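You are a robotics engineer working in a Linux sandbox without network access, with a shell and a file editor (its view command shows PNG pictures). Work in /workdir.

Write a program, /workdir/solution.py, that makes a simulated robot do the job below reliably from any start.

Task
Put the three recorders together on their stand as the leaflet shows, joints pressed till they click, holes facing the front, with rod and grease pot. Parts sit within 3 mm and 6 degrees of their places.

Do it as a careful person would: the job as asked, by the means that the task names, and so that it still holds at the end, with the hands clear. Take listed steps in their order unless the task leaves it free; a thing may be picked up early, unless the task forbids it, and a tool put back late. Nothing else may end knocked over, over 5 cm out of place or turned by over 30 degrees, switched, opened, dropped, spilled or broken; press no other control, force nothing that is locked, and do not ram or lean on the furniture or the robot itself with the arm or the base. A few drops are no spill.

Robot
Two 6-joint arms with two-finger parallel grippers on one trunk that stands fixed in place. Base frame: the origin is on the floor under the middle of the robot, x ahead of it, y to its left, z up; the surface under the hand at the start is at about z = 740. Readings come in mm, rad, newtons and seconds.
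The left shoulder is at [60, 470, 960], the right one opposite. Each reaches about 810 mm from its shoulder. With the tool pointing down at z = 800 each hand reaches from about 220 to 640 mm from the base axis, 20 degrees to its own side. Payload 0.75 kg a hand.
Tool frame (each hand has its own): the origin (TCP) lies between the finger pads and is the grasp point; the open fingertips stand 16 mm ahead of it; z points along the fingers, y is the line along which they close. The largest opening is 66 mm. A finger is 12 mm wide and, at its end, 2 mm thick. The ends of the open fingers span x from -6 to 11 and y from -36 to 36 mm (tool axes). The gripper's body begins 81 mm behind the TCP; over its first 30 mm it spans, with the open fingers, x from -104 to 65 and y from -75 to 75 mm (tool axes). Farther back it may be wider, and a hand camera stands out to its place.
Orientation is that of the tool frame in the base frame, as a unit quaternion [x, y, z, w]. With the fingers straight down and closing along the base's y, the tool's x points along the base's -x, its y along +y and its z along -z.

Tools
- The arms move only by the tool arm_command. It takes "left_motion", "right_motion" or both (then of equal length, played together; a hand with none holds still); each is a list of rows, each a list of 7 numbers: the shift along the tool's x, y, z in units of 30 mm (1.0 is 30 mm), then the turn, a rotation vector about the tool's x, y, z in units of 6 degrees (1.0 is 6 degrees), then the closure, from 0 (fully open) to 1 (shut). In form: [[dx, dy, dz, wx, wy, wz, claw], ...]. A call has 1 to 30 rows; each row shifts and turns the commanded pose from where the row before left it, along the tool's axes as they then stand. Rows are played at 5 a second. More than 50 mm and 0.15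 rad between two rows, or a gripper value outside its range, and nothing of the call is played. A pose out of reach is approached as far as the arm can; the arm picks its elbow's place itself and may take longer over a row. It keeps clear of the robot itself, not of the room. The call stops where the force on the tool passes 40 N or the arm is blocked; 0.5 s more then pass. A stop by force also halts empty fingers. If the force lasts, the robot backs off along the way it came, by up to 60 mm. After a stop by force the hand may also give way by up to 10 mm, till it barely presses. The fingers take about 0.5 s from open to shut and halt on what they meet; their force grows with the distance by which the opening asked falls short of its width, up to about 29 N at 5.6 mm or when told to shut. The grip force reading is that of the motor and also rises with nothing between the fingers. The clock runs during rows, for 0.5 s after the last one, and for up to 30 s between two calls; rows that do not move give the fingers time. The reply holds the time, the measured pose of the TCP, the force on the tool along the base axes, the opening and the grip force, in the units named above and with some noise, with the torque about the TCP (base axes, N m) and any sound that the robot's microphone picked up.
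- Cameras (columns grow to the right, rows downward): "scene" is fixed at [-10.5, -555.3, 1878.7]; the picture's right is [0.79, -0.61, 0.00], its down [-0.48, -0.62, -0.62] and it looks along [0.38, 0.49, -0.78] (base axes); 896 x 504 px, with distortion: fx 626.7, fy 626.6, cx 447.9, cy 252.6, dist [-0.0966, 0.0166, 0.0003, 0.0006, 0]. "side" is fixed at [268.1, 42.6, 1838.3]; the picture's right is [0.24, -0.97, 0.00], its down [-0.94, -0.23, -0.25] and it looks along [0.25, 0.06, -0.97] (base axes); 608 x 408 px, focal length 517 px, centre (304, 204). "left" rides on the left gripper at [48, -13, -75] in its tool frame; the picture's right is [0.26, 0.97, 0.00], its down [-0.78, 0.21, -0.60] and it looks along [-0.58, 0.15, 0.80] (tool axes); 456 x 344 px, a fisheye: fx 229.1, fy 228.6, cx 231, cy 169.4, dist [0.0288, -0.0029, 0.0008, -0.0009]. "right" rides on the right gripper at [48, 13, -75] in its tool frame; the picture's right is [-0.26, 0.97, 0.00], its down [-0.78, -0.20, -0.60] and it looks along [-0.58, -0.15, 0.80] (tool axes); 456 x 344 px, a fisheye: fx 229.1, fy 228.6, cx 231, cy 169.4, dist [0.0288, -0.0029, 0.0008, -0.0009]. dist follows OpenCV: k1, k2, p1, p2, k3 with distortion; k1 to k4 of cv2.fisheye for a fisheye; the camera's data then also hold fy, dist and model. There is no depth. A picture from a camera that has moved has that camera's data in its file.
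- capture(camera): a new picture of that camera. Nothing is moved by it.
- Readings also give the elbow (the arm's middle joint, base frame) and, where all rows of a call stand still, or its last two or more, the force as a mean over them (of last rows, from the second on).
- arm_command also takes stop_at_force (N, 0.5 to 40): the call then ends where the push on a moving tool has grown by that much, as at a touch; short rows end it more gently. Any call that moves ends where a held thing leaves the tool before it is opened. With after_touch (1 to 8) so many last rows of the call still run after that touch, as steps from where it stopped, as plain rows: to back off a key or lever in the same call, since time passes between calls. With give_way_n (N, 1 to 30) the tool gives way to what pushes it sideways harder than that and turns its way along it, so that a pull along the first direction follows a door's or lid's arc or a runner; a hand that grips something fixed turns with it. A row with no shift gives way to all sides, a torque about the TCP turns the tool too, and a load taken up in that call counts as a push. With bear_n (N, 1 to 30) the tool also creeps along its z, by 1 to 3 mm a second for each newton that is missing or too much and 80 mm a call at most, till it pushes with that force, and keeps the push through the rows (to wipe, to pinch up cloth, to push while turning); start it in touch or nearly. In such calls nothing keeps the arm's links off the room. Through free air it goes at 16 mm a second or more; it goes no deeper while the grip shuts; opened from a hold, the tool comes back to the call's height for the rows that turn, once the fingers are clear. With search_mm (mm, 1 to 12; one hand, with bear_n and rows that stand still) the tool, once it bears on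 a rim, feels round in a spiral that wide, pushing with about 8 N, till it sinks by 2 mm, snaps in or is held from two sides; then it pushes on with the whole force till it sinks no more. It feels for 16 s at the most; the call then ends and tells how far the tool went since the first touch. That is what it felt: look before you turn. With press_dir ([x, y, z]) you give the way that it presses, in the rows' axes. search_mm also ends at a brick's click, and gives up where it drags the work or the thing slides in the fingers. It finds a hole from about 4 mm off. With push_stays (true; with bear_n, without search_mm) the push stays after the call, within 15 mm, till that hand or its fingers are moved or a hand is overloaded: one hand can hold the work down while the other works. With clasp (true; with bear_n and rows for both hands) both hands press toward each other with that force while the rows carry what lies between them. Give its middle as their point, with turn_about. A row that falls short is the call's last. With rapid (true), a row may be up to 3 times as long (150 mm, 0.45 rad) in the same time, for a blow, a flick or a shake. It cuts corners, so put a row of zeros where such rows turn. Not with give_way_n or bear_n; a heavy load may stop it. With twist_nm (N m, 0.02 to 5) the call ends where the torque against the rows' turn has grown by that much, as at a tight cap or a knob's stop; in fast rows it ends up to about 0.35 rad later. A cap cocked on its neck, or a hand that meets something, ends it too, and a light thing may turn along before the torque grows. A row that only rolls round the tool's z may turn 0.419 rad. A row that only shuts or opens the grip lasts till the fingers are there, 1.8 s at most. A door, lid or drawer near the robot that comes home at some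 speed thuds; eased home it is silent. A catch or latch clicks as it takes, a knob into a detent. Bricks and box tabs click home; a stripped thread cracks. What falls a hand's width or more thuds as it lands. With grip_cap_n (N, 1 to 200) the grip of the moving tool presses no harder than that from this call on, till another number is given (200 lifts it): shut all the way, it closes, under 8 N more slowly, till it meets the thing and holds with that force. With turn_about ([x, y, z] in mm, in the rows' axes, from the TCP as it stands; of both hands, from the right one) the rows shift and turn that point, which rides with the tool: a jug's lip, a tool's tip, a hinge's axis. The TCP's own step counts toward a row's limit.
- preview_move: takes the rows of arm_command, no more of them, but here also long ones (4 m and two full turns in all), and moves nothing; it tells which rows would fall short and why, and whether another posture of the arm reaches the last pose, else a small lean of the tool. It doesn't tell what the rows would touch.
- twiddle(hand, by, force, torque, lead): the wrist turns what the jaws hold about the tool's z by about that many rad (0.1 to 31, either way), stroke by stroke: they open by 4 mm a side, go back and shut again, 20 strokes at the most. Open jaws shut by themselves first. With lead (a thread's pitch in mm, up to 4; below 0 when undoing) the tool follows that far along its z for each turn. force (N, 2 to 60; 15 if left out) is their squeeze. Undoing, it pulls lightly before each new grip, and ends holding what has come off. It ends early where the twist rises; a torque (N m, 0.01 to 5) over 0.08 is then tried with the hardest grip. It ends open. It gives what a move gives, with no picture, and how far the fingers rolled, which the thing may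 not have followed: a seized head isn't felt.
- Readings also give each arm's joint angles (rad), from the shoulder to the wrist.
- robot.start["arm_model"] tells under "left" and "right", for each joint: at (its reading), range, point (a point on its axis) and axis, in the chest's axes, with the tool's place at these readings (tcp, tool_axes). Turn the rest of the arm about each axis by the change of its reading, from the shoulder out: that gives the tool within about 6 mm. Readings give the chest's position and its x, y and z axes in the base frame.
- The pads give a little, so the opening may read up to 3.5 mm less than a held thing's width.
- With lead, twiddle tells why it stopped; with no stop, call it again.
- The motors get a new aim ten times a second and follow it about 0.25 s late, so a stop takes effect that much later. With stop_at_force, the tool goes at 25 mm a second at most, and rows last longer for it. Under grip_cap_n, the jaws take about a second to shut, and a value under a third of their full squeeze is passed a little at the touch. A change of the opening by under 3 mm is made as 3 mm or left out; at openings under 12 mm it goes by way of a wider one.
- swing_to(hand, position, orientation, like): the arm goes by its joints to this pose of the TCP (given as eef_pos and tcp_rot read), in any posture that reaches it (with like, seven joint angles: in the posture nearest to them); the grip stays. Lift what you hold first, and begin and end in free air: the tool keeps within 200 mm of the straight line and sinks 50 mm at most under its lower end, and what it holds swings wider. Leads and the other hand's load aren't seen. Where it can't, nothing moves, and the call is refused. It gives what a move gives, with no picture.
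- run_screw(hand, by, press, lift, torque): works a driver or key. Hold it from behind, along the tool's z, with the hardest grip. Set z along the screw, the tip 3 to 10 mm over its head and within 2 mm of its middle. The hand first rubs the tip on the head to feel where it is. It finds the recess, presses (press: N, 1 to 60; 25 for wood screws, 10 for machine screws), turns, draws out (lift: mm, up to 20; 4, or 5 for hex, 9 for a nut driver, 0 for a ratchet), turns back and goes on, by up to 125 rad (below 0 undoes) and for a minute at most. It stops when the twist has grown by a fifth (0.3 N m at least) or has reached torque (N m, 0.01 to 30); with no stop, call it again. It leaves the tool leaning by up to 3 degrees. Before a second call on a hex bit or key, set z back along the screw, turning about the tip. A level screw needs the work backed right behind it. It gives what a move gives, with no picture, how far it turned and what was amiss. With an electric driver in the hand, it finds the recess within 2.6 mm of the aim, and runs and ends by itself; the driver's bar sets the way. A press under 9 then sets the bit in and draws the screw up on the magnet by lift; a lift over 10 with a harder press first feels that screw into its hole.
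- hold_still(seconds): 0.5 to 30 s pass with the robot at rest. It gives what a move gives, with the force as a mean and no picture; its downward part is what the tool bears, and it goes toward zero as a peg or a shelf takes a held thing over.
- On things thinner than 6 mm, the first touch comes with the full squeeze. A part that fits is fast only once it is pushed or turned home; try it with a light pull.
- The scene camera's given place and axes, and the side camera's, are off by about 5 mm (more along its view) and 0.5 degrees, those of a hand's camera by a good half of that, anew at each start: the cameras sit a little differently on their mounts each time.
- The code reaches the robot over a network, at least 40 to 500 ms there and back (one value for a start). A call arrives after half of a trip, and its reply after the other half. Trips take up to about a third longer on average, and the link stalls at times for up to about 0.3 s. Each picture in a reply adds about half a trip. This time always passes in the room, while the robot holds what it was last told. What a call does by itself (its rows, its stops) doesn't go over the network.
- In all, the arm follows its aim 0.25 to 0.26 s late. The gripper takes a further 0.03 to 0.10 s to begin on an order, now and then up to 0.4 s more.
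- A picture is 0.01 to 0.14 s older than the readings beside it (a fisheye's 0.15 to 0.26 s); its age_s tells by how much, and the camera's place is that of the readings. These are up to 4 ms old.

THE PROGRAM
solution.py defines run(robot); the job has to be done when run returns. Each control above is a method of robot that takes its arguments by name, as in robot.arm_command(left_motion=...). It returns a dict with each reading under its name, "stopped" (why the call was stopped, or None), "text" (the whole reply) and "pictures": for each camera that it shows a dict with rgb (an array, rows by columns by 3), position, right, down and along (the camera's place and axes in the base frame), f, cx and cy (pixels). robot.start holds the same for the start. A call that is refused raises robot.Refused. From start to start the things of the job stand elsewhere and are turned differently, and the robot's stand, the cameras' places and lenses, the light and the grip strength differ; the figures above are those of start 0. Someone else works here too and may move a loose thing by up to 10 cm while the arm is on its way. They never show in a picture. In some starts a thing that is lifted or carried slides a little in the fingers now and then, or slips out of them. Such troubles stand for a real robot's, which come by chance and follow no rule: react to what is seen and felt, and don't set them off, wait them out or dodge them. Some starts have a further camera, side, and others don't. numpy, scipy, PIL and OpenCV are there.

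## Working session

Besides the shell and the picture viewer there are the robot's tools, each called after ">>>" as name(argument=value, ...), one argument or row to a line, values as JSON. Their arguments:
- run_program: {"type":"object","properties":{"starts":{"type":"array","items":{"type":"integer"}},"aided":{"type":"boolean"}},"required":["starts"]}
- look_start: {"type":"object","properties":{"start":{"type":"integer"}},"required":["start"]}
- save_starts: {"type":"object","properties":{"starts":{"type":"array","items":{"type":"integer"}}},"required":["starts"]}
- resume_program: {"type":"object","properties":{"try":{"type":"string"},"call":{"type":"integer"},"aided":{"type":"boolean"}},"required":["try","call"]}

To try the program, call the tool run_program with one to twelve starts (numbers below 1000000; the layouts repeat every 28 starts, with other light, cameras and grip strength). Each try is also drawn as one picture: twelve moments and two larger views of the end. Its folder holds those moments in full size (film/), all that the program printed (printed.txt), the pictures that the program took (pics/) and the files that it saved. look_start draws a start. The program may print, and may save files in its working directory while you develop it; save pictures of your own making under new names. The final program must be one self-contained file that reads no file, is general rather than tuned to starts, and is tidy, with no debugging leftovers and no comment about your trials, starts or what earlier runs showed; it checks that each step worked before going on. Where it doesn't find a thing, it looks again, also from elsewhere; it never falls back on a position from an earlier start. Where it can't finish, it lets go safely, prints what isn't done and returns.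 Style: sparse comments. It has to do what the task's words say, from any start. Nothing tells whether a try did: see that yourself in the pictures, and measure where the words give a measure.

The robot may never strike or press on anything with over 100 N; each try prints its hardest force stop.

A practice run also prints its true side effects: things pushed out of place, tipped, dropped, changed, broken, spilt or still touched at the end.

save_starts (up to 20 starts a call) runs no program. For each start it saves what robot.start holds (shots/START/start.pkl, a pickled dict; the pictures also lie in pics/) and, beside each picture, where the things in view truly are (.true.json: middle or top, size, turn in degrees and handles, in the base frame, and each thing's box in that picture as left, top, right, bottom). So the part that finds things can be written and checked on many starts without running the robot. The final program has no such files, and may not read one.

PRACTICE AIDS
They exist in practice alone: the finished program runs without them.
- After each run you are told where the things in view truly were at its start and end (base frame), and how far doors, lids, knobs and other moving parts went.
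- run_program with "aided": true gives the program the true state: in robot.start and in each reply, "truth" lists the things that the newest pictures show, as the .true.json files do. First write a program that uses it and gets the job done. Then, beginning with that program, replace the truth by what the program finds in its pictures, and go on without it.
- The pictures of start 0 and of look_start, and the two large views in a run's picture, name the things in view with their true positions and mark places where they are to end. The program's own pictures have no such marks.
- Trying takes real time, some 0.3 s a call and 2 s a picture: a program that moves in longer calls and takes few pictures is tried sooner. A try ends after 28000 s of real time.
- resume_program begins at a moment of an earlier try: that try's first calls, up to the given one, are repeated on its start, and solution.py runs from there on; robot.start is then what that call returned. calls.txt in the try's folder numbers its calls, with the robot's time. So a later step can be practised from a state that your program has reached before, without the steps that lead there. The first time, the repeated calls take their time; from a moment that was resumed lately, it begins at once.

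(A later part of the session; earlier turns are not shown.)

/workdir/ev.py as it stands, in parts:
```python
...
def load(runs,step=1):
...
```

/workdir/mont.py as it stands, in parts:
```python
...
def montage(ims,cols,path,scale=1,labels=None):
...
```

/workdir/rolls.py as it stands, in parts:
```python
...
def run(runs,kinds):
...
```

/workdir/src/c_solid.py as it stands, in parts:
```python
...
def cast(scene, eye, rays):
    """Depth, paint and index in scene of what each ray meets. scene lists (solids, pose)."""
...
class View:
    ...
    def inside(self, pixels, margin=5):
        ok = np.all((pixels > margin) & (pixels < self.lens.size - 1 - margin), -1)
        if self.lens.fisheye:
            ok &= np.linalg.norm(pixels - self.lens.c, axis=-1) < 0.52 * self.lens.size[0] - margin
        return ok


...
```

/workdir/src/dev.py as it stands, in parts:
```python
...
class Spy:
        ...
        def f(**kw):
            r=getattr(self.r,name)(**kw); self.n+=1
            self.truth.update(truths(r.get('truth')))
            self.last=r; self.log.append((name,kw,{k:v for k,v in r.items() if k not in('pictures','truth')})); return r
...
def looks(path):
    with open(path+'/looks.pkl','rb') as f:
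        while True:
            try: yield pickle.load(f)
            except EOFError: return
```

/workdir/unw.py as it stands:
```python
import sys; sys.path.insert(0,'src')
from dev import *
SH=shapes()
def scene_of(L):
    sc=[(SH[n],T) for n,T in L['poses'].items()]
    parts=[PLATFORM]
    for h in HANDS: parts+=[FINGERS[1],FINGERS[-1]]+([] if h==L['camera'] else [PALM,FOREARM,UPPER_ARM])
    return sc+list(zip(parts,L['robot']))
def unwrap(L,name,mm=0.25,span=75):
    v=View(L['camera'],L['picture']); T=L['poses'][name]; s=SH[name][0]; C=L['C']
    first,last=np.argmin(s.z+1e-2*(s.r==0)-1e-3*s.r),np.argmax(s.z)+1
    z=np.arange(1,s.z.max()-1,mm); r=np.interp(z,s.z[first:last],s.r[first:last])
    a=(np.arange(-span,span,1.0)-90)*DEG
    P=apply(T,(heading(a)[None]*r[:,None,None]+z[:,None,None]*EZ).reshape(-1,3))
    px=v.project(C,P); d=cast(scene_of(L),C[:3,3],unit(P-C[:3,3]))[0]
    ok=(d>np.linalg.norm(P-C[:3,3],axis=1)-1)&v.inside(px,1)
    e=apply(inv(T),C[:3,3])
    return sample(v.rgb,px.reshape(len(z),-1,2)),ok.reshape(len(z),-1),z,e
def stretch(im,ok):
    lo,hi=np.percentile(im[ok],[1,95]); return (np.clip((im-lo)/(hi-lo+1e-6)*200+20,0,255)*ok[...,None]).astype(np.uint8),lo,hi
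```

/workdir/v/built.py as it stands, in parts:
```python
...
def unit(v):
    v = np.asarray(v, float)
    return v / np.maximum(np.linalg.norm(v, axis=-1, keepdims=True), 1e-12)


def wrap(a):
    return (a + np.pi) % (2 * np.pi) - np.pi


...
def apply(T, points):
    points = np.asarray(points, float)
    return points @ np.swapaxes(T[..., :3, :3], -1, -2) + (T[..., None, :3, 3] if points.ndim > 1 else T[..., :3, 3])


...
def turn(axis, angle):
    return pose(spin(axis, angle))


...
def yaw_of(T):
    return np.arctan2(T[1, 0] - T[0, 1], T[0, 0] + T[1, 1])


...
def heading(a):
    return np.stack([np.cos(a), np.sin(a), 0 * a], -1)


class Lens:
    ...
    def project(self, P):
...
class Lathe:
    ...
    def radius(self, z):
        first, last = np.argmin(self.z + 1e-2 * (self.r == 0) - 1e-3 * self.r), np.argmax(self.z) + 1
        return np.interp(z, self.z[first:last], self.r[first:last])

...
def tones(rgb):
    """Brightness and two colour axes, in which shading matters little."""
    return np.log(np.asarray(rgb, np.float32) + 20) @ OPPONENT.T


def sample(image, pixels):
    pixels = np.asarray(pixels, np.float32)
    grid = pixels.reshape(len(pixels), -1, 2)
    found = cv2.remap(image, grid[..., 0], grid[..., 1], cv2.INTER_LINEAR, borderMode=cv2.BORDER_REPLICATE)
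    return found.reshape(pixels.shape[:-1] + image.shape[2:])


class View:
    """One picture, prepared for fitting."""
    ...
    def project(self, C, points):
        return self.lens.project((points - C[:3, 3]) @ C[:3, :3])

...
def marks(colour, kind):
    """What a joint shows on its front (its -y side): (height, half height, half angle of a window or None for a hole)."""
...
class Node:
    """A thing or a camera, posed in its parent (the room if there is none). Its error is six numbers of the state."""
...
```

View /workdir/v/a.png

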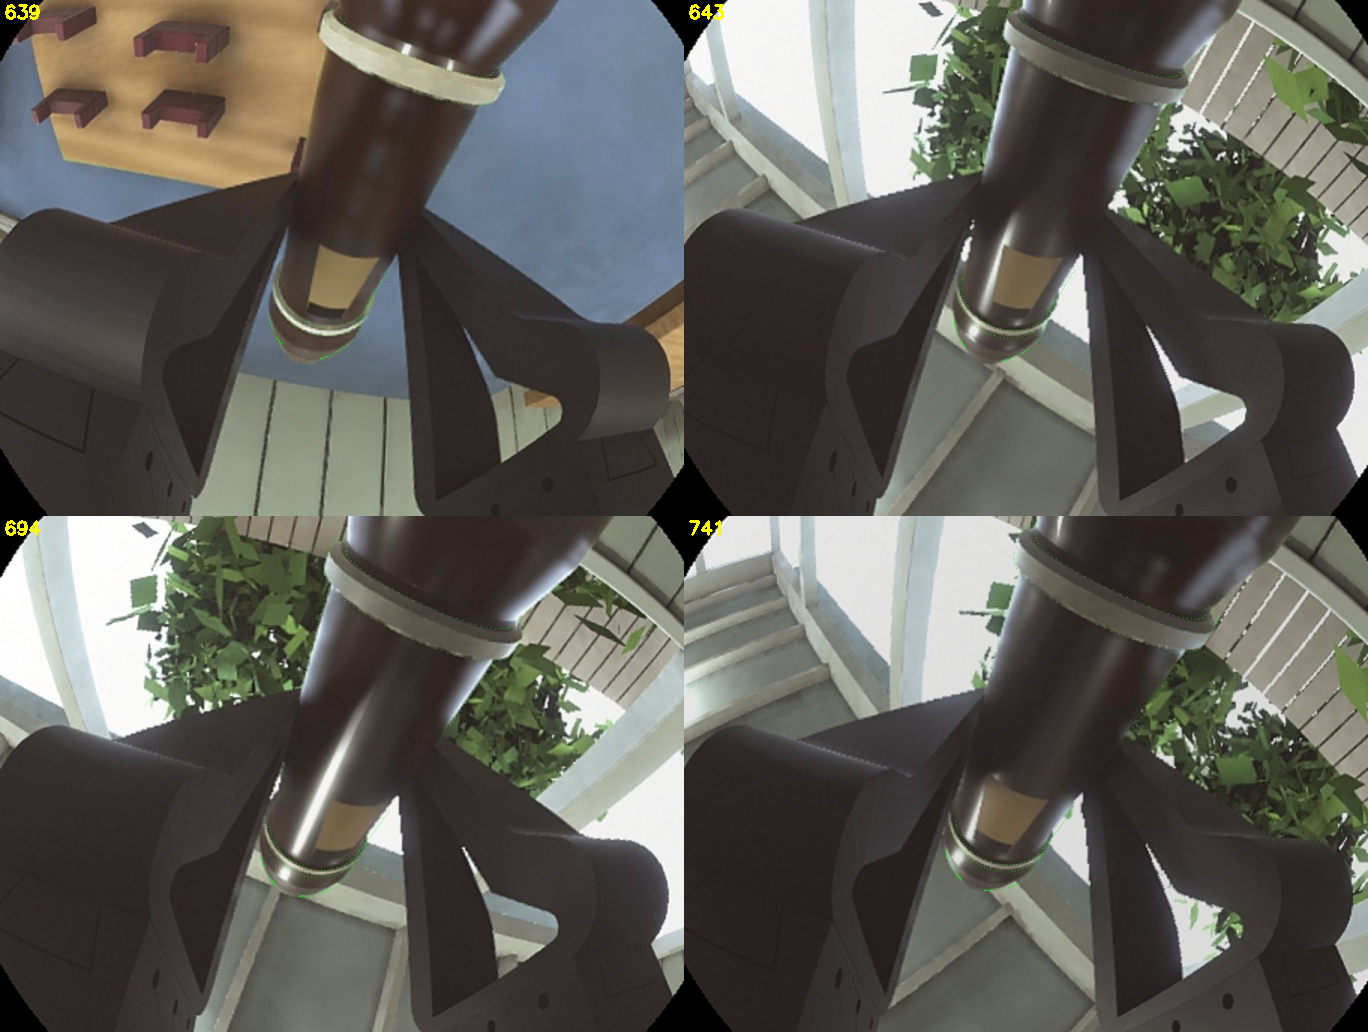

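```bash
cd /workdir && export OMP_NUM_THREADS=1 OPENBLAS_NUM_THREADS=1 && cat hd.py | head -50; cat src/d_parts.py | sed -n 1,135p
```

```text
from rolls import *
rows=[]
for r,L,t,like,px,dt in run(sorted(glob.glob('runs/01[6-9]*')+glob.glob('runs/02*')),['head']):
    if abs(t.pose[2,2])<0.98: continue
    near=abs(ROLLS)<9*DEG
    k=np.flatnonzero(near)[like[near].argmax()]; a,b,c=like[k-1:k+2]
    e=apply(inv(t.pose),L['C'][:3,3])
    if px[k-1:k+2].min()>0.5*px[k]>0 and b>=max(a,c) and 25*(b-0.5)*min(px[k]/100,1)>3:
        rows.append((r[5:],L['n'],t.colour,t.name in L['held'],np.degrees(np.arctan2(e[0],-e[1])),px[k],b,ROLLS[k]/DEG+(a-c)/(a-2*b+c-1e-9)))
import os
old=pickle.load(open('hd.pkl','rb')) if os.path.exists('hd.pkl') else None
if old is None: pickle.dump(rows,open('hd.pkl','wb'))
for c in SIZES:
    for held in (True,False):
        e=np.array([x[7] for x in rows if x[2]==c and x[3]==held]); print(c,held,len(e),'rms %.1f max %.1f'%(np.sqrt((e**2).mean()),abs(e).max()) if len(e) else '')
if old:
    had={x[:3] for x in old}
    for x in rows:
        if x[:3] not in had: print('%s#%d %s %s az %.0f px %.0f like %.2f err %.1f'%x)
from c_solid import *

# ---------------------------------------------------------------- the things of the job

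# Each recorder is the brown one scaled: (across, along).
SCALES = {"brown": (1.0, 1.0), "cream": (0.76, 0.689), "black": (0.635, 0.521)}
TRIM = {"brown": "cream", "cream": "brown", "black": "cream"}
STAND_TOP = 24.0
PEGS = {"brown": (-88.5, 6.7, 86.0), "cream": (-16.0, 4.7, 66.0), "black": (46.3, 3.8, 55.0)}
RING, SOCKET = (98.5, -24.0), (102.5, 28.2)
LOW_TENON, TOP_TENON = 16.8, 20.8


def foot_shape(colour):
    k, n = SCALES[colour]
    top, trim = 104.5 * n, TRIM[colour]
    rows = [(0, 8 * k, trim), (0, 21 * k, trim), (8.7 * k, 21 * k, trim), (8.7 * k, 19.8 * k, colour)]
    profile = ((28, 13), (55, 11.8), (61, 13.2), (66.5, 12.3), (78, 16.9), (93, 17.8), (104.5, 15.4))
    rows += [(z * n, r * k, colour) for z, r in profile]
    return [Lathe(rows + [(top, 10.7 * k, "dark"), (top - LOW_TENON * k, 10.7 * k, "dark"), (top - LOW_TENON * k, 0, "dark")])]


def middle_shape(colour):
    k, n = SCALES[colour]
    a, b = LOW_TENON * k, LOW_TENON * k + 190 * n
    top = b + TOP_TENON * k
    return [Lathe([(0, 0, "dark"), (0, 7 * k, "cork"), (0, 10.1 * k, "cork"), (a, 10.1 * k, colour), (a, 12.4 * k, colour),
                   (b, 14.6 * k, colour), (b, 11.9 * k, "cork"), (top, 11.9 * k, "cork"), (top, 8 * k, "dark"), (top, 0, "dark")])]


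def head_shape(colour):
    k, n = SCALES[colour]

    def band(z, below, above):
        a, b, trim = z * n - 2 * k, z * n + 2 * k, TRIM[colour]
        return [(a, below * k, trim), (a, 16.6 * k, trim), (b, 16.6 * k, trim), (b, above * k, colour)]

    def wood(*profile):
        return [(z * n, r * k, colour) for z, r in profile]

    socket = [(TOP_TENON * k, 0, "dark"), (TOP_TENON * k, 12.8 * k, "dark"), (0, 12.8 * k, colour)]
    return [Lathe(socket + wood((0, 16), (9.8, 19), (27.8, 18.1)) + band(44.3, 14.3, 15.1) + band(126.4, 15.7, 15.1)
                  + wood((141.3, 18.1)) + [(z * n, r * k, "beak") for z, r in ((151, 16.4), (178, 9), (178, 0))])]


def marks(colour, kind):
    """What a joint shows on its front (its -y side): (height, half height, half angle of a window or None for a hole)."""
    k, n = SCALES[colour]
    if kind == "head":
        return [(100.5 * n, 12.4 * n, 26 * DEG)]
    if kind == "foot":
        return [(83.7 * n, 2.5 * k, None)]
    holes = ((0.265, 2.2), (0.407, 2.5), (0.586, 2.3), (0.733, 2.8), (0.874, 2.1))
    return [(LOW_TENON * k + 190 * n * s, r * k, None) for s, r in holes]


def rod_shape():
    return [Lathe([(0, 0, "oak"), (0, 2.6, "oak"), (171.6, 2.6, "red"), (171.6, 4.6, "red"), (174.6, 6.6, "red"),
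                   (221.6, 6.6, "red"), (224.6, 4.6, "red"), (224.6, 0, "red")])]


def pot_shape():
    return [Lathe([(0, 0, "pot"), (0, 14.4, "pot"), (13.2, 14.4, "lid"), (13.2, 14.9, "lid"), (20.6, 14.9, "lid"), (20.6, 0, "lid")])]


def stand_shape():
    h = STAND_TOP
    pegs = [Lathe([(h, 0, "peg"), (h, r, "peg"), (top - 5, r, "peg"), (top, 0.57 * r, "peg"), (top, 0, "peg")], (x, 0, 0))
            for x, r, top in PEGS.values()]
    ring = Lathe([(h, 15.5, "brass"), (h, 20.2, "brass"), (30, 20.2, "brass"), (30, 15.5, "brass"), (h, 15.5, "brass")], (*RING, 0))
    socket = Lathe([(h, 0, "brown"), (h, 8.2, "brown"), (61, 8.2, "brass"), (62, 8.2, "brass"), (62, 3.7, "dark"),
                    (h + 1, 3.7, "dark"), (h + 1, 0, "dark")], (*SOCKET, 0))
    return [board(125, 55, h, 4, "stand"), *pegs, ring, socket]


def leaflet_shape():
    sheet = Hull([(x, y, z) for x in (-210, 210) for y, z in ((-96, 1), (-93, 0), (54, 264), (57, 262))], "paper")
    return [sheet, box((-210, 210), (-94, 96), (0, 1.5), "paper")]


# What lies on the rests: its place across and along, the radius of its cradles and where they stand.
RESTS = {
    "long rest": ((106.5, 110), {"black middle": (-78.5, -3, 9, (-40, 36)), "brown middle": (-23.5, -3, 14, (-74, 71)),
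                                 "cream middle": (31.5, -3, 11, (-52, 47)), "rod": (86, -3, 5, (-84, 88))}),
    "short rest": ((97.5, 65), {"brown head": (-67.5, 0, 16, (-30, 28)), "black head": (2.5, 0, 10, (-15, 15)),
                                "cream head": (67.5, 0, 12, (-19, 19))}),
}
CRADLE_Z = 31.8


def rest_shape(name):
    (a, b), things = RESTS[name]
    cradles = [box((x - r - 3.5, x + r + 3.5), (y - 4, y + 4), (8, CRADLE_Z - 0.5 * r), "felt")
               for x, _, r, ys in things.values() for y in ys]
    return [board(a, b, 8.5, 2.5, "oak"), *cradles]


def shapes():
    found = {"stand": stand_shape(), "leaflet": leaflet_shape(), "pot": pot_shape(), "rod": rod_shape()}
    found.update({name: rest_shape(name) for name in RESTS})
    for colour in SCALES:
        found.update({colour + " foot": foot_shape(colour), colour + " middle": middle_shape(colour),
                      colour + " head": head_shape(colour)})
    return found


# ---------------------------------------------------------------- the robot's own shape

def finger_shape(side):
    blade = [(x, y, 16.5) for x in (-2.5, 11) for y in (-0.7, 3.5)]
    blade += [(-27, 6, -58), (-26, 30, -58), (21, 3.5, -38), (20, 25, -34), (20, 6, -84), (22, 31, -84), (-26, 6, -84), (-26, 31, -84)]
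    bump = [(19.5 + 13 * np.cos(a), y, -50 + 13 * np.sin(a)) for a in np.arange(8) * np.pi / 4 for y in (3.5, 28)]
    return [Hull(np.array(corners) * (1, side, 1), "robot") for corners in (blade, bump)]


def tube(radius, start, end):
    return Lathe([(start, 0, "robot"), (start, radius, "robot"), (end, radius, "robot"), (end, 0, "robot")])


FINGERS = {side: finger_shape(side) for side in (1, -1)}
PALM = [box((-32, 32), (-76, 76), (-113, -80), "robot"), box((-32, 32), (-34, 34), (-225, -113), "robot"),
        box((-116, -32), (-28, 28), (-155, -92), "robot"), box((32, 66), (-28, 28), (-108, -76), "robot")]
UPPER_ARM, FOREARM = [tube(65, -60, 330)], [tube(45, -40, 330)]
PLATFORM = [box((-400, 235), (-700, 700), (500, 840), "robot")]
TURRET = [tube(110, -150, 20)]

# Balls (x, y, z, radius) that fill a finger, from its tip back, and the rest of the hand.
FINGER_BALLS = np.array([(x, 1.4 + 14 * t, 15 - 73 * t, 1.8 + 9 * t) for t in (0, 0.09, 0.2) for x in (-0.7 - 16 * t, 9.2 + 4 * t)]
                        + [(x, y, 15 - 73 * t, 4) for t in (0.33, 0.48, 0.63) for x in (1.5 - 24 * t, 7 + 14 * t) for y in (3.3 + 6 * t, 28 * t)]
                        + [(x, y, z, 7) for z, x in ((-45, -15.5), (-59, -20)) for y in (12, 1 - 0.38 * z)]
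                        + [(19.5, 16, -48, 14), (-14, 18, -73, 14), (10, 18, -73, 14)])
PALM_BALLS = np.array([(x, y, -97, 18) for x in (-12, 12) for y in range(-60, 61, 24)]
                      + [(50, -13, -84, 17), (50, 13, -84, 17), (-90, 0, -122, 29), (-55, 0, -125, 24),
                         (0, 0, -135, 36), (0, 0, -168, 36), (0, 0, -200, 42)], float)
FOREARM_BALLS = np.array([(0, 0, z, 38) for z in range(50, 300, 45)] + [(0, 0, 0, 55)], float)
```

```bash
cd /workdir && export OMP_NUM_THREADS=1 OPENBLAS_NUM_THREADS=1 && cat rolls.py && cat > t4.py <<'EOF'
from rolls import *
want=set(map(int,sys.argv[3:]))
for r,L,t,like,px,dt in run(glob.glob('runs/'+sys.argv[1]),[sys.argv[2]]):
    if L['n'] in want and (t.name in L['held'] or not L['held']):
        near=abs(ROLLS)<21*DEG
        e=apply(inv(t.pose),L['C'][:3,3])
        print(L['n'],t.name,'eye',np.round(e),'az %.0f'%np.degrees(np.arctan2(e[0],-e[1])));print(np.round(like[near],2));print(np.round(px[near]))
EOF
python3 t4.py 024_start30 head 639 643 694 741 650
```

```text
from unw import *
import glob
class Th: pass
def run(runs,kinds):
  for r in runs:
    for L in looks(r):
      if L['camera'] not in HANDS: continue
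      for n in L['seen']:
        if n.split()[-1] not in kinds: continue
        t=Node(n,SH[n]); t.local=L['poses'][n]; tr=L['truth'].get(n)
        if tr is None: continue
        if abs(t.local[2,2])>0.98: t.local=t.local@turn(2,tr['yaw']*DEG-yaw_of(t.local))
        elif n in L['held']: continue
        v=View(L['camera'],L['picture']); t0=time.time()
        like,px=match_marks(v,L['C'],scene_of(L),t)
        if px.max()>0: yield r,L,t,like,px,time.time()-t0
if __name__=='__main__':
  res={}
  for r,L,t,like,px,dt in run(sum([sorted(glob.glob('runs/'+a+'*')) for a in sys.argv[2:]],[]),sys.argv[1].split(',')):
    near=abs(ROLLS)<7*DEG; far=(abs(ROLLS)>14*DEG)&(px>0)
    e=apply(inv(t.pose),L['C'][:3,3])
    k=np.flatnonzero(near)[like[near].argmax()]; a,b,c=like[k-1:k+2]
    err=(ROLLS[k]/DEG+(a-c)/(a-2*b+c-1e-9)) if px[k-1:k+2].min()>0 else np.nan
    res.setdefault(t.name,[]).append('%s#%d az%4.0f px%4.0f true %.2f err %4.1f | px%4.0f other %.2f'%(r[5:].replace('_start',':'),L['n'],np.degrees(np.arctan2(e[0],-e[1])),px[90],b,err,px.max(),like[far].max() if far.any() else 0))
  for n,l in sorted(res.items()):
    print(n); print('\n'.join('   '.join(l[i:i+2]) for i in range(0,min(len(l),int(30)),2)))
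643 brown head eye [ 12. -62.  28.] az 11
[-0.33 -0.32 -0.28 -0.21 -0.11 -0.03  0.02  0.02  0.02  0.04  0.09  0.14  0.18  0.21  0.22  0.23  0.24  0.25  0.26  0.26  0.25]
[2519. 2568. 2614. 2657. 2697. 2733. 2766. 2796. 2822. 2845. 2865. 2880. 2893. 2902. 2907. 2909. 2907. 2902. 2893. 2880. 2865.]
694 brown head eye [ 27. -49.  28.] az 29
[ 0.    0.    0.    0.    0.    0.    0.   -0.22 -0.21 -0.2  -0.18 -0.15 -0.12 -0.08 -0.03  0.03  0.08  0.11  0.12  0.14  0.16]
[   0.    0.    0.    0.    0.    0.    0. 2367. 2426. 2481. 2534. 2583. 2630. 2673. 2713. 2749. 2783. 2813. 2839. 2862. 2881.]
741 brown head eye [  0. -56.  29.] az 0
[-0.4  -0.37 -0.3  -0.19 -0.07  0.02  0.09  0.16  0.21  0.26  0.32  0.37  0.39  0.38  0.34  0.3   0.26  0.22  0.19  0.15  0.12]
[2848. 2882. 2913. 2941. 2964. 2985. 3001. 3014. 3023. 3029. 3031. 3029. 3023. 3014. 3001. 2985. 2964. 2941. 2913. 2882. 2848.]
```

```bash
cd /workdir && export OMP_NUM_THREADS=1 OPENBLAS_NUM_THREADS=1 && cat unw.py && cat > t5.py <<'EOF'
from unw import *
want=set(map(int,sys.argv[3:])); ims=[];lab=[]
for L in looks('runs/'+sys.argv[1]):
    if L['n'] in want:
        n=sys.argv[2]; t=Node(n,SH[n]); t.local=L['poses'][n]; tr=L['truth'].get(n)
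        if abs(t.local[2,2])>0.98: t.local=t.local@turn(2,tr['yaw']*DEG-yaw_of(t.local))
        v=View(L['camera'],L['picture'])
        (z,half,ang),=marks(t.colour,'head')
        hs=(z+np.linspace(2.5,-2.5,250)*half)[:,None,None]; a=np.linspace(-80,80,240)*DEG
        P=apply(t.pose,heading(a-np.pi/2)*t.solids[0].radius(hs)+hs*EZ)
        im=np.clip(sample(v.rgb,v.project(L['C'],P))*1.3,0,255).astype(np.uint8).copy()
        cv2.rectangle(im,(int(120-26*1.5),75),(int(120+26*1.5),175),(0,255,0),1)
        ims.append(im); lab.append(str(L['n']))
montage(ims,4,'v/a.png',1.3,lab)
EOF
python3 t5.py 024_start30 "brown head" 639 643 694 741 788 795 650 691 738 898 899 900
```

```text
import sys; sys.path.insert(0,'src')
from dev import *
SH=shapes()
def scene_of(L):
    sc=[(SH[n],T) for n,T in L['poses'].items()]
    parts=[PLATFORM]
    for h in HANDS: parts+=[FINGERS[1],FINGERS[-1]]+([] if h==L['camera'] else [PALM,FOREARM,UPPER_ARM])
    return sc+list(zip(parts,L['robot']))
def unwrap(L,name,mm=0.25,span=75):
    v=View(L['camera'],L['picture']); T=L['poses'][name]; s=SH[name][0]; C=L['C']
    first,last=np.argmin(s.z+1e-2*(s.r==0)-1e-3*s.r),np.argmax(s.z)+1
    z=np.arange(1,s.z.max()-1,mm); r=np.interp(z,s.z[first:last],s.r[first:last])
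    a=(np.arange(-span,span,1.0)-90)*DEG
    P=apply(T,(heading(a)[None]*r[:,None,None]+z[:,None,None]*EZ).reshape(-1,3))
    px=v.project(C,P); d=cast(scene_of(L),C[:3,3],unit(P-C[:3,3]))[0]
    ok=(d>np.linalg.norm(P-C[:3,3],axis=1)-1)&v.inside(px,1)
    e=apply(inv(T),C[:3,3])
    return sample(v.rgb,px.reshape(len(z),-1,2)),ok.reshape(len(z),-1),z,e
def stretch(im,ok):
    lo,hi=np.percentile(im[ok],[1,95]); return (np.clip((im-lo)/(hi-lo+1e-6)*200+20,0,255)*ok[...,None]).astype(np.uint8),lo,hi
```

View /workdir/v/a.png

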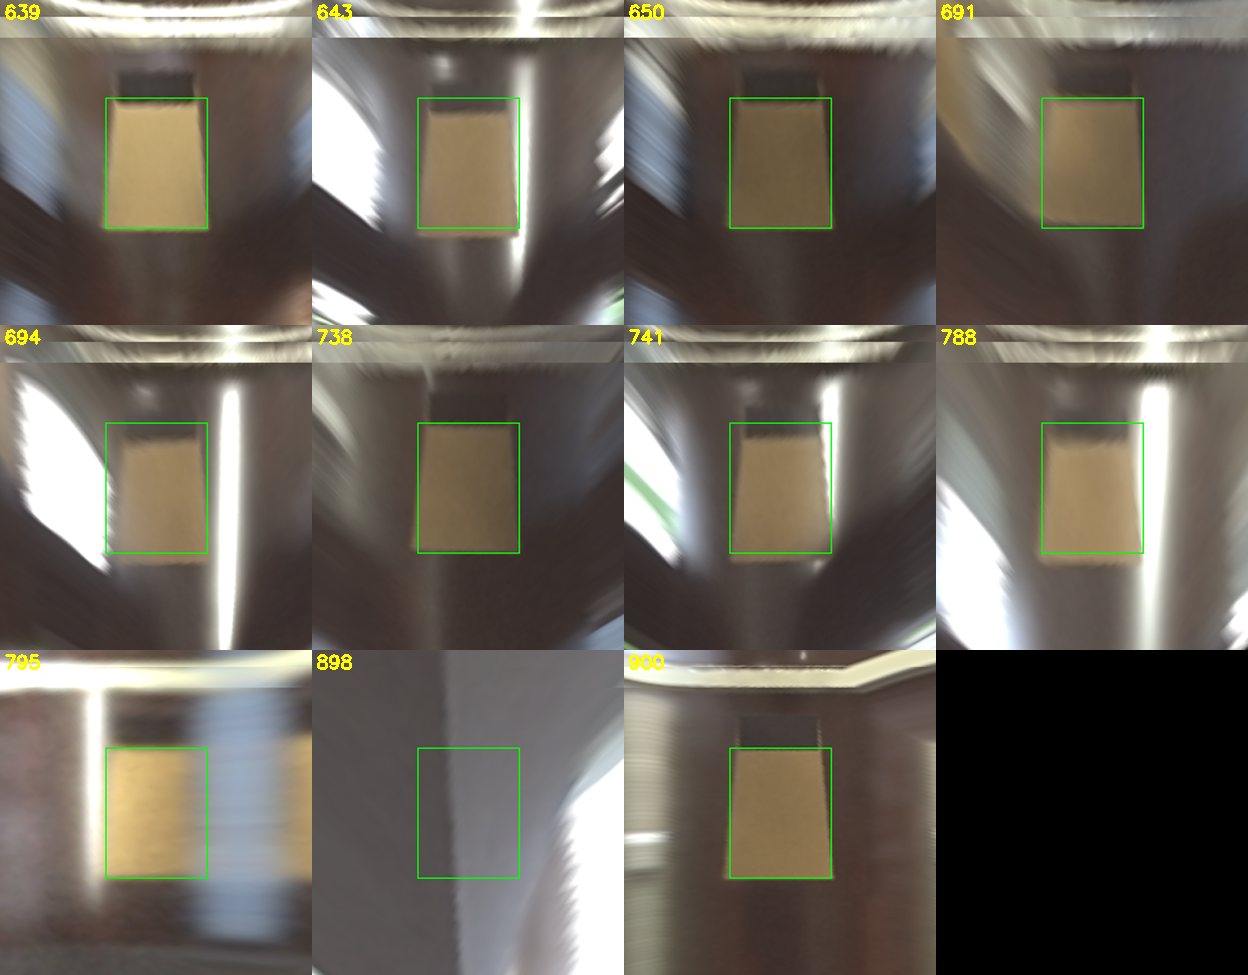

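```bash
cd /workdir && export OMP_NUM_THREADS=1 OPENBLAS_NUM_THREADS=1 && grep -n "def tones" -A8 src/*.py; grep -n "PALETTE\b.*=" -B8 -A3 src/c_solid.py | head -40; ls runs; du -sh runs; df -h /workdir | tail -1
```

```text
src/c_solid.py:169:def tones(rgb):
src/c_solid.py-170-    """Brightness and two colour axes, in which shading matters little."""
src/c_solid.py-171-    return np.log(np.asarray(rgb, np.float32) + 20) @ OPPONENT.T
src/c_solid.py-172-
src/c_solid.py-173-
src/c_solid.py-174-def sample(image, pixels):
src/c_solid.py-175-    pixels = np.asarray(pixels, np.float32)
src/c_solid.py-176-    grid = pixels.reshape(len(pixels), -1, 2)
src/c_solid.py-177-    found = cv2.remap(image, grid[..., 0], grid[..., 1], cv2.INTER_LINEAR, borderMode=cv2.BORDER_REPLICATE)
157-    return depth, paint, owner
158-
159-
160-# ---------------------------------------------------------------- pictures and edges
161-
162-GAMMA = 1.8
163-OPPONENT = np.array([[1 / 3, 1 / 3, 1 / 3], [1.3, 0, -1.3], [-1.3, 2.6, -1.3]], np.float32)
164-PALETTES = np.array([list(COLOURS.values()), list(BACKLIT.values())], np.float32)
165:PALETTE = PALETTES[0]
166-ACROSS = np.arange(-3.5, 4)
167-
168-
--
239-        normals = np.c_[-along[:, 1], along[:, 0]]
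240-        ray = unit(points - eye)
241-        side = view.rays(C, pixels + normals) - ray
242-        rays = unit(ray[:, None] + np.r_[ACROSS, 0][:, None] * side[:, None]).reshape(-1, 3)
243-        depth, paint, met = (a.reshape(-1, len(ACROSS) + 1) for a in cast(scene, eye, rays))
244-        far = np.linalg.norm(points - eye, axis=1)
245-        keep = (met[:, 3:5] == owner[:, None]).any(1) & (depth[:, -1] > far - 0.7)
246-        depth, paint, met = depth[:, :-1], paint[:, :-1], met[:, :-1]
247:        contrast = np.linalg.norm(tones(PALETTE[paint[:, 3]]) - tones(PALETTE[paint[:, 4]]), axis=1)
248-        keep &= (contrast > 0.2) & (paint < PAINT["felt"]).all(1)
249-        keep &= ((met == owner[:, None]) | (depth > far[:, None] * 0.9 - 5)).all(1)
250-        self.points, self.pixels, self.normals = points[keep], pixels[keep], normals[keep]
003_start13
004_start0
005_start0
006_start1
006_start2
006_start9
007_start22
008_start22
009_start22
010_start22
011_start22
012_start22
013_start22
014_start1
014_start9
015_start1
015_start2
015_start21
015_start7
016_start0
016_start1
017_start1
017_start13
018_start13
019_start3
019_start4
020_start12
020_start17
020_start4
020_start5
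021_start12
021_start21
021_start4
022_start21
022_start8
023_start30
024_start30
024_start34
024_start45
3.5G	runs
/dev/vda        252G  5.3G   76G   7% /
```

```bash
cd /workdir && export OMP_NUM_THREADS=1 OPENBLAS_NUM_THREADS=1 && grep -n "^COLOURS" -A10 src/c_solid.py && cat > hw.py <<'EOF'
# collect unwrapped window strips for all head looks with known true yaw
from unw import *
import glob
rows=[]
for r in sorted(glob.glob('runs/01[5-9]*')+glob.glob('runs/02*')):
    if not os.path.exists(r+'/looks.pkl'): continue
    for L in looks(r):
      if L['camera'] not in HANDS or 'seen' not in L: continue
      v=None
      for n in L['seen']:
        if not n.endswith('head'): continue
        t=Node(n,SH[n]); t.local=L['poses'][n]; tr=L['truth'].get(n)
        if tr is None or abs(t.local[2,2])<0.98: continue
        T=t.local@turn(2,tr['yaw']*DEG-yaw_of(t.local)); C=L['C']; eye=C[:3,3]
        v=v or View(L['camera'],L['picture'])
        x,y,ez=apply(inv(T),eye); ahead=int(round(np.arctan2(x,-y)/(2*DEG)))+np.arange(-36,37)
        (z,half,angle),=marks(t.colour,'head')
        rr,distance=t.solids[0].radius(z),np.linalg.norm((x,y,ez-z)); pixel,squash=distance/v.lens.f[0],np.hypot(x,y)/distance
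        if half<2*pixel or squash<0.4: continue
        vv=np.linspace(-1,1,21)*1.6*half; wide=int(np.ceil((angle+10*DEG)/(2*DEG))); u=np.arange(-wide,wide+1)*2*DEG
        S={}
        for lift in (0,-0.6,0.6,-1.2,1.2,-1.8,1.8,-2.4,2.4):
            h=(z+lift+vv)[:,None,None]; P=apply(T,heading(ahead*2*DEG-np.pi/2)*t.solids[0].radius(h)+h*EZ); at=v.project(C,P)
            if not lift:
                sight=(P-eye)[4:17:2].reshape(-1,3); vital=np.abs(u)<angle+DEG
                shown=(cast(scene_of(L),eye,unit(sight))[0]>np.linalg.norm(sight,axis=1)-2).reshape(-1,len(ahead))
                shown=np.convolve(~(shown.all(0)&v.inside(at,2).all(0)),vital,'valid')==0
                area=shown*np.cos(np.linspace(-1,1,len(shown))*(len(shown)-1)*DEG)*squash*np.ptp(u)*rr*np.ptp(vv)/pixel**2
            S[lift]=sample(v.rgb,at).astype(np.float32)
        if area.max()>60: rows.append(dict(run=r[5:],n=L['n'],colour=t.colour,held=n in L['held'],own=n in L['held'] and distance<120 and abs(ez-z)>20,az=np.degrees(np.arctan2(x,-y)),S=S,area=area,ahead=ahead,u=u,v=vv,half=half,angle=angle,pixel=pixel,squash=squash,r=rr,wide=wide))
pickle.dump(rows,open('hw.pkl','wb')); print(len(rows))
EOF
time python3 hw.py
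```

```text
6:COLOURS = {
7-    "other": (120, 115, 105), "table": (105, 115, 135), "stand": (102, 64, 55), "oak": (168, 120, 72),
8-    "peg": (150, 103, 62), "brass": (150, 112, 50), "cork": (180, 128, 78), "cream": (205, 195, 160),
9-    "brown": (82, 58, 52), "black": (60, 56, 54), "red": (185, 72, 62),
10-    "lid": (65, 95, 150), "pot": (150, 140, 120), "dark": (42, 35, 33), "paper": (205, 192, 165),
11-    "felt": (76, 48, 48), "beak": (66, 60, 60), "robot": (66, 60, 60),
12-}
13-# Against the light, pale things are in shade and the stand's varnish shines.
14-BACKLIT = {**COLOURS, "stand": (150, 128, 125), "oak": (101, 72, 43), "peg": (98, 67, 40), "brass": (90, 67, 30), "cork": (117, 83, 51),
15-           "cream": (133, 127, 104), "red": (130, 50, 43), "lid": (52, 76, 120), "pot": (105, 98, 84)}
16-PAINT = {name: i for i, name in enumerate(COLOURS)}
461
real	0m4.882s
user	0m3.337s
sys	0m1.488s
```

```bash
cd /workdir && export OMP_NUM_THREADS=1 OPENBLAS_NUM_THREADS=1 && cat > hw2.py <<'EOF'
from unw import *
rows=pickle.load(open('hw.pkl','rb'))
def canvas(R):
    u,v=np.meshgrid(R['u'],R['v']); half,angle=R['half'],R['angle']; body=PALETTE[PAINT[R['colour']]]
    window=(np.abs(v)<half)&(np.abs(u)<angle*(1-0.09*v/half)); slot=(v>=half)&(v<1.5*half)&(np.abs(u)<0.78*angle)
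    c=np.where(window[...,None],PALETTE[PAINT['cork']],np.where(slot[...,None],PALETTE[PAINT['dark']],body))
    blur=1.15*R['pixel']/R['r']/(2*DEG),1.15*R['pixel']/R['squash']/(R['v'][1]-R['v'][0])
    return cv2.GaussianBlur(c.astype(np.float32),(0,0),blur[0],sigmaY=blur[1])
def rel(p,cols=True):
    p=p-p.mean(-2,keepdims=True)
    if cols: p=p-p.mean(-3,keepdims=True)
    s=np.outer(*(np.linspace(-1,1,n) for n in p.shape[-3:-1]))[...,None]
    return p-s*(p*s).sum((-3,-2),keepdims=True)/(s**2).sum()
def like(R,feat,lifts,cols=True):
    t=rel(feat(canvas(R)),cols); best=-9
    for l in lifts:
        w=rel(np.moveaxis(np.lib.stride_tricks.sliding_window_view(feat(R['S'][l]),len(R['u']),1),(1,2),(0,3)),cols)
        best=np.maximum(best,np.einsum('nrck,rck->n',w,t)/np.sqrt((t**2).sum()*(w**2).sum((1,2,3))+1e-9))
    return best*(R['area']>0)
def judge(name,f):
    out=[]
    for R in rows:
        L=f(R); a=wrap(R['ahead'][R['wide']:-R['wide']]*2*DEG)/DEG; px=R['area']
        near=(abs(a)<13)&(px>0); far=(abs(a)>16)&(px>100)
        err=np.nan; b=np.nan
        if near.any():
            k=np.flatnonzero(near)[L[near].argmax()]
            if 0<k<len(L)-1 and px[k-1:k+2].min()>0.5*px[k] and px[k]>100 and px[abs(a).argmin()]>0:
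                A,b,c=L[k-1:k+2]
                if b>=max(A,c) and b>0.62: err=a[k]+(A-c)/(A-2*b+c-1e-9)
        out.append((err,b,L[far].max() if far.any() else 0,px[abs(a)<3].min()>100 if (abs(a)<3).any() else False))
    o=np.array(out,float); s=name+': '
    for c in SIZES:
        for own in (1,0):
            m=np.array([R['colour']==c and R['own']==own for R in rows])&(o[:,3]>0); e=o[m,0]; ok=np.isfinite(e)
            s+='%s%d %d/%d rms %.1f max %.1f | '%(c[:2],own,ok.sum(),m.sum(),np.sqrt(np.mean(e[ok]**2)) if ok.any() else 0,abs(e[ok]).max() if ok.any() else 0)
    print(s,'false %d'%((o[:,2]>0.62)&~(o[:,1]>o[:,2])).sum()); return o
A=lambda c: tones(c)*(1,0.35,0.2)
def unwhite(c,k=1.0,keep=25):
    c=np.asarray(c,np.float32); return c-k*c.min(-1,keepdims=True)
B=lambda c: (c[...,:1]-c[...,2:])
def Bl(c):
    c=(c/100)**1.8; return np.log(np.maximum(c[...,:1]-c[...,2:],0)+0.3)
L3=(0,-0.6,0.6); L5=(0,-1.2,1.2,-2.4,2.4); L9=(0,-0.6,0.6,-1.2,1.2,-1.8,1.8,-2.4,2.4); L7=L9[:7]
if __name__=='__main__':
    judge('A3',lambda R:like(R,A,L3)); judge('A7',lambda R:like(R,A,L7)); judge('A1.2',lambda R:like(R,A,(0,-1.2,1.2)))
    judge('B7',lambda R:like(R,B,L7)); judge('B7 nocols',lambda R:like(R,B,L7,False)); judge('Bl',lambda R:like(R,Bl,L7))
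    for w in ((0.5,1,0.2),(0.25,1,0.2),(0,1,0)): judge('T%s'%(w,),lambda R:like(R,lambda c:tones(c)*w,L7))
    judge('max',lambda R:np.maximum(like(R,A,L7),like(R,B,L7)))
EOF
python3 hw2.py
```

```text
A3: bl1 7/13 rms 1.6 max 3.4 | bl0 65/76 rms 1.3 max 3.3 | cr1 7/7 rms 0.8 max 1.3 | cr0 47/53 rms 1.6 max 4.1 | br1 4/10 rms 0.8 max 1.4 | br0 27/36 rms 1.0 max 2.5 |  false 4
A7: bl1 9/13 rms 1.8 max 3.0 | bl0 65/76 rms 1.3 max 3.3 | cr1 7/7 rms 0.8 max 1.3 | cr0 47/53 rms 1.6 max 4.0 | br1 6/10 rms 0.9 max 1.4 | br0 27/36 rms 1.0 max 2.5 |  false 8
A1.2: bl1 9/13 rms 1.9 max 3.3 | bl0 64/76 rms 1.3 max 3.3 | cr1 7/7 rms 0.9 max 1.3 | cr0 47/53 rms 1.6 max 4.0 | br1 4/10 rms 0.9 max 1.4 | br0 27/36 rms 1.0 max 2.5 |  false 5
B7: bl1 13/13 rms 1.2 max 2.6 | bl0 67/76 rms 1.7 max 5.4 | cr1 7/7 rms 1.1 max 1.5 | cr0 45/53 rms 2.0 max 4.4 | br1 10/10 rms 1.4 max 2.4 | br0 35/36 rms 1.5 max 4.4 |  false 3
B7 nocols: bl1 13/13 rms 1.3 max 2.4 | bl0 64/76 rms 1.8 max 6.2 | cr1 7/7 rms 2.1 max 3.6 | cr0 38/53 rms 3.0 max 10.6 | br1 10/10 rms 1.7 max 3.2 | br0 35/36 rms 1.3 max 3.4 |  false 25
Bl: bl1 12/13 rms 1.6 max 3.3 | bl0 67/76 rms 1.7 max 3.9 | cr1 7/7 rms 1.1 max 2.1 | cr0 45/53 rms 1.6 max 3.9 | br1 10/10 rms 1.4 max 2.6 | br0 36/36 rms 2.2 max 7.0 |  false 4
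T(0.5, 1, 0.2): bl1 12/13 rms 1.4 max 3.3 | bl0 70/76 rms 1.9 max 6.7 | cr1 7/7 rms 0.8 max 1.3 | cr0 47/53 rms 1.6 max 4.0 | br1 9/10 rms 1.6 max 2.6 | br0 30/36 rms 2.0 max 6.6 |  false 1
T(0.25, 1, 0.2): bl1 13/13 rms 1.3 max 3.3 | bl0 70/76 rms 2.1 max 6.4 | cr1 7/7 rms 0.7 max 1.3 | cr0 47/53 rms 1.6 max 4.4 | br1 10/10 rms 2.1 max 4.8 | br0 35/36 rms 1.6 max 4.2 |  false 2
T(0, 1, 0): bl1 13/13 rms 1.3 max 3.3 | bl0 70/76 rms 2.2 max 6.8 | cr1 7/7 rms 0.7 max 1.3 | cr0 46/53 rms 1.6 max 4.6 | br1 10/10 rms 1.8 max 3.4 | br0 35/36 rms 1.4 max 3.5 |  false 6
max: bl1 13/13 rms 1.2 max 2.6 | bl0 67/76 rms 1.7 max 5.4 | cr1 7/7 rms 0.9 max 1.3 | cr0 47/53 rms 1.6 max 4.4 | br1 10/10 rms 1.4 max 2.4 | br0 35/36 rms 1.5 max 4.4 |  false 6
```

```bash
cd /workdir && export OMP_NUM_THREADS=1 OPENBLAS_NUM_THREADS=1 && cat > hw3.py <<'EOF'
from hw2 import *
L=(0,-0.9,0.9,-1.8,1.8)
cache={}
def lk(R,nm,f):
    k=(id(R),nm)
    if k not in cache: cache[k]=like(R,f,L)
    return cache[k]
judge('A',lambda R:lk(R,'A',A)); judge('B',lambda R:lk(R,'B',B))
judge('max',lambda R:np.maximum(lk(R,'A',A),lk(R,'B',B)))
for d in (0.1,0.2): judge('max%.1f'%d,lambda R:np.maximum(lk(R,'A',A),lk(R,'B',B)-d))
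judge('mean',lambda R:(lk(R,'A',A)+lk(R,'B',B))/2)
judge('mean.7',lambda R:(0.3*lk(R,'A',A)+0.7*lk(R,'B',B)))
for w in (0.1,0.2,0.3,0.5):
    judge('AB%.1f'%w,lambda R:like(R,lambda c:np.concatenate([tones(c)[...,:1]*w,B(c)/70],-1),L))
for w in (0.15,0.3):
    judge('ABT%.1f'%w,lambda R:like(R,lambda c:np.concatenate([tones(c)*(w,0.5,0.1),B(c)/70],-1),L))
judge('sqrt',lambda R:like(R,lambda c:B(np.sqrt(c+10)),L))
judge('Y',lambda R:like(R,lambda c:(c@np.float32([0.7,0.3,-1]))[...,None],L))
judge('Y2',lambda R:like(R,lambda c:(c@np.float32([0.5,0.5,-1]))[...,None],L))
judge('Y3',lambda R:like(R,lambda c:(c@np.float32([0.7,0.3,-0.9]))[...,None],L))
judge('Y4',lambda R:like(R,lambda c:(c@np.float32([0.7,0.3,-0.8]))[...,None],L))
judge('Yc',lambda R:like(R,lambda c:np.maximum(c@np.float32([0.7,0.3,-1]),0)[...,None],L))
EOF
python3 hw3.py
```

```text
Traceback (most recent call last):
  File "/workdir/hw3.py", line 8, in <module>
    judge('A',lambda R:lk(R,'A',A)); judge('B',lambda R:lk(R,'B',B))
    ~~~~~^^^^^^^^^^^^^^^^^^^^^^^^^^
  File "/workdir/hw2.py", line 23, in judge
    L=f(R); a=wrap(R['ahead'][R['wide']:-R['wide']]*2*DEG)/DEG; px=R['area']
  File "/workdir/hw3.py", line 8, in <lambda>
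    judge('A',lambda R:lk(R,'A',A)); judge('B',lambda R:lk(R,'B',B))
                       ~~^^^^^^^^^
  File "/workdir/hw3.py", line 6, in lk
    if k not in cache: cache[k]=like(R,f,L)
                                ~~~~^^^^^^^
  File "/workdir/hw2.py", line 17, in like
    w=rel(np.moveaxis(np.lib.stride_tricks.sliding_window_view(feat(R['S'][l]),len(R['u']),1),(1,2),(0,3)),cols)
                                                                    ~~~~~~^^^
KeyError: -0.9
```

```bash
cd /workdir && export OMP_NUM_THREADS=1 OPENBLAS_NUM_THREADS=1 && sed -i 's/^L=(0,-0.9.*/L=(0,-0.6,0.6,-1.8,1.8)/' hw3.py && python3 hw3.py
```

```text
A: bl1 9/13 rms 1.9 max 3.5 | bl0 65/76 rms 1.3 max 3.3 | cr1 7/7 rms 0.8 max 1.3 | cr0 47/53 rms 1.6 max 4.0 | br1 6/10 rms 0.9 max 1.4 | br0 27/36 rms 1.0 max 2.5 |  false 8
B: bl1 13/13 rms 1.3 max 2.7 | bl0 67/76 rms 1.7 max 5.4 | cr1 7/7 rms 1.1 max 1.6 | cr0 45/53 rms 2.0 max 4.5 | br1 10/10 rms 1.4 max 2.4 | br0 35/36 rms 1.5 max 4.4 |  false 3
max: bl1 13/13 rms 1.3 max 2.7 | bl0 67/76 rms 1.7 max 5.4 | cr1 7/7 rms 0.9 max 1.3 | cr0 47/53 rms 1.7 max 4.5 | br1 10/10 rms 1.4 max 2.4 | br0 35/36 rms 1.5 max 4.4 |  false 6
max0.1: bl1 11/13 rms 1.2 max 2.7 | bl0 69/76 rms 1.6 max 5.4 | cr1 7/7 rms 0.8 max 1.3 | cr0 47/53 rms 1.6 max 4.0 | br1 10/10 rms 1.4 max 2.4 | br0 35/36 rms 1.5 max 4.4 |  false 4
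max0.2: bl1 11/13 rms 1.3 max 3.0 | bl0 69/76 rms 1.6 max 5.4 | cr1 7/7 rms 0.8 max 1.3 | cr0 47/53 rms 1.6 max 4.0 | br1 9/10 rms 1.3 max 2.2 | br0 35/36 rms 1.5 max 4.4 |  false 6
mean: bl1 11/13 rms 1.3 max 2.8 | bl0 68/76 rms 1.6 max 5.8 | cr1 7/7 rms 0.9 max 1.3 | cr0 47/53 rms 1.7 max 4.2 | br1 8/10 rms 1.6 max 2.9 | br0 30/36 rms 2.4 max 8.9 |  false 0
mean.7: bl1 12/13 rms 1.4 max 2.9 | bl0 67/76 rms 1.6 max 5.6 | cr1 7/7 rms 0.9 max 1.4 | cr0 46/53 rms 1.8 max 4.3 | br1 9/10 rms 1.4 max 2.6 | br0 33/36 rms 2.1 max 6.5 |  false 0
AB0.1: bl1 13/13 rms 1.3 max 2.7 | bl0 67/76 rms 1.7 max 5.4 | cr1 7/7 rms 1.1 max 1.6 | cr0 45/53 rms 2.0 max 4.5 | br1 10/10 rms 1.4 max 2.4 | br0 35/36 rms 1.5 max 4.4 |  false 2
AB0.2: bl1 13/13 rms 1.3 max 2.7 | bl0 67/76 rms 1.7 max 5.4 | cr1 7/7 rms 1.1 max 1.5 | cr0 45/53 rms 2.0 max 4.4 | br1 10/10 rms 1.5 max 2.7 | br0 35/36 rms 1.5 max 4.5 |  false 2
AB0.3: bl1 12/13 rms 1.3 max 2.7 | bl0 67/76 rms 1.7 max 5.5 | cr1 7/7 rms 1.0 max 1.5 | cr0 45/53 rms 1.9 max 4.3 | br1 10/10 rms 1.6 max 3.1 | br0 35/36 rms 1.6 max 4.7 |  false 2
AB0.5: bl1 12/13 rms 1.4 max 2.8 | bl0 67/76 rms 1.7 max 5.6 | cr1 7/7 rms 1.0 max 1.5 | cr0 46/53 rms 1.8 max 4.0 | br1 9/10 rms 1.3 max 2.3 | br0 35/36 rms 1.8 max 5.2 |  false 1
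ABT0.1: bl1 12/13 rms 1.3 max 2.7 | bl0 67/76 rms 1.7 max 5.5 | cr1 7/7 rms 1.0 max 1.4 | cr0 45/53 rms 1.9 max 4.4 | br1 10/10 rms 1.5 max 2.6 | br0 35/36 rms 1.5 max 4.4 |  false 2
ABT0.3: bl1 12/13 rms 1.3 max 2.8 | bl0 67/76 rms 1.7 max 5.5 | cr1 7/7 rms 1.0 max 1.3 | cr0 46/53 rms 1.9 max 4.3 | br1 10/10 rms 1.6 max 3.1 | br0 35/36 rms 1.6 max 4.6 |  false 2
sqrt: bl1 13/13 rms 1.3 max 3.0 | bl0 68/76 rms 1.8 max 5.9 | cr1 7/7 rms 0.8 max 1.1 | cr0 46/53 rms 1.8 max 4.5 | br1 10/10 rms 1.6 max 2.8 | br0 35/36 rms 1.4 max 3.9 |  false 6
Y: bl1 13/13 rms 1.2 max 2.7 | bl0 67/76 rms 1.7 max 5.3 | cr1 7/7 rms 1.1 max 1.7 | cr0 44/53 rms 2.0 max 4.6 | br1 10/10 rms 1.4 max 2.3 | br0 35/36 rms 1.5 max 4.5 |  false 3
Y2: bl1 13/13 rms 1.2 max 2.7 | bl0 67/76 rms 1.7 max 5.3 | cr1 7/7 rms 1.1 max 1.9 | cr0 45/53 rms 2.1 max 4.6 | br1 10/10 rms 1.4 max 2.3 | br0 35/36 rms 1.5 max 4.6 |  false 4
Y3: bl1 13/13 rms 1.3 max 2.9 | bl0 67/76 rms 1.7 max 5.3 | cr1 7/7 rms 1.2 max 2.1 | cr0 46/53 rms 2.0 max 4.8 | br1 10/10 rms 1.4 max 2.4 | br0 36/36 rms 1.9 max 5.6 |  false 4
Y4: bl1 13/13 rms 1.4 max 3.0 | bl0 67/76 rms 1.7 max 5.6 | cr1 7/7 rms 1.2 max 2.3 | cr0 46/53 rms 1.8 max 4.3 | br1 9/10 rms 1.5 max 2.7 | br0 36/36 rms 2.5 max 7.2 |  false 2
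Yc: bl1 13/13 rms 1.2 max 2.7 | bl0 67/76 rms 1.7 max 5.3 | cr1 7/7 rms 1.1 max 1.7 | cr0 44/53 rms 2.0 max 4.6 | br1 10/10 rms 1.4 max 2.3 | br0 35/36 rms 1.5 max 4.5 |  false 3
```

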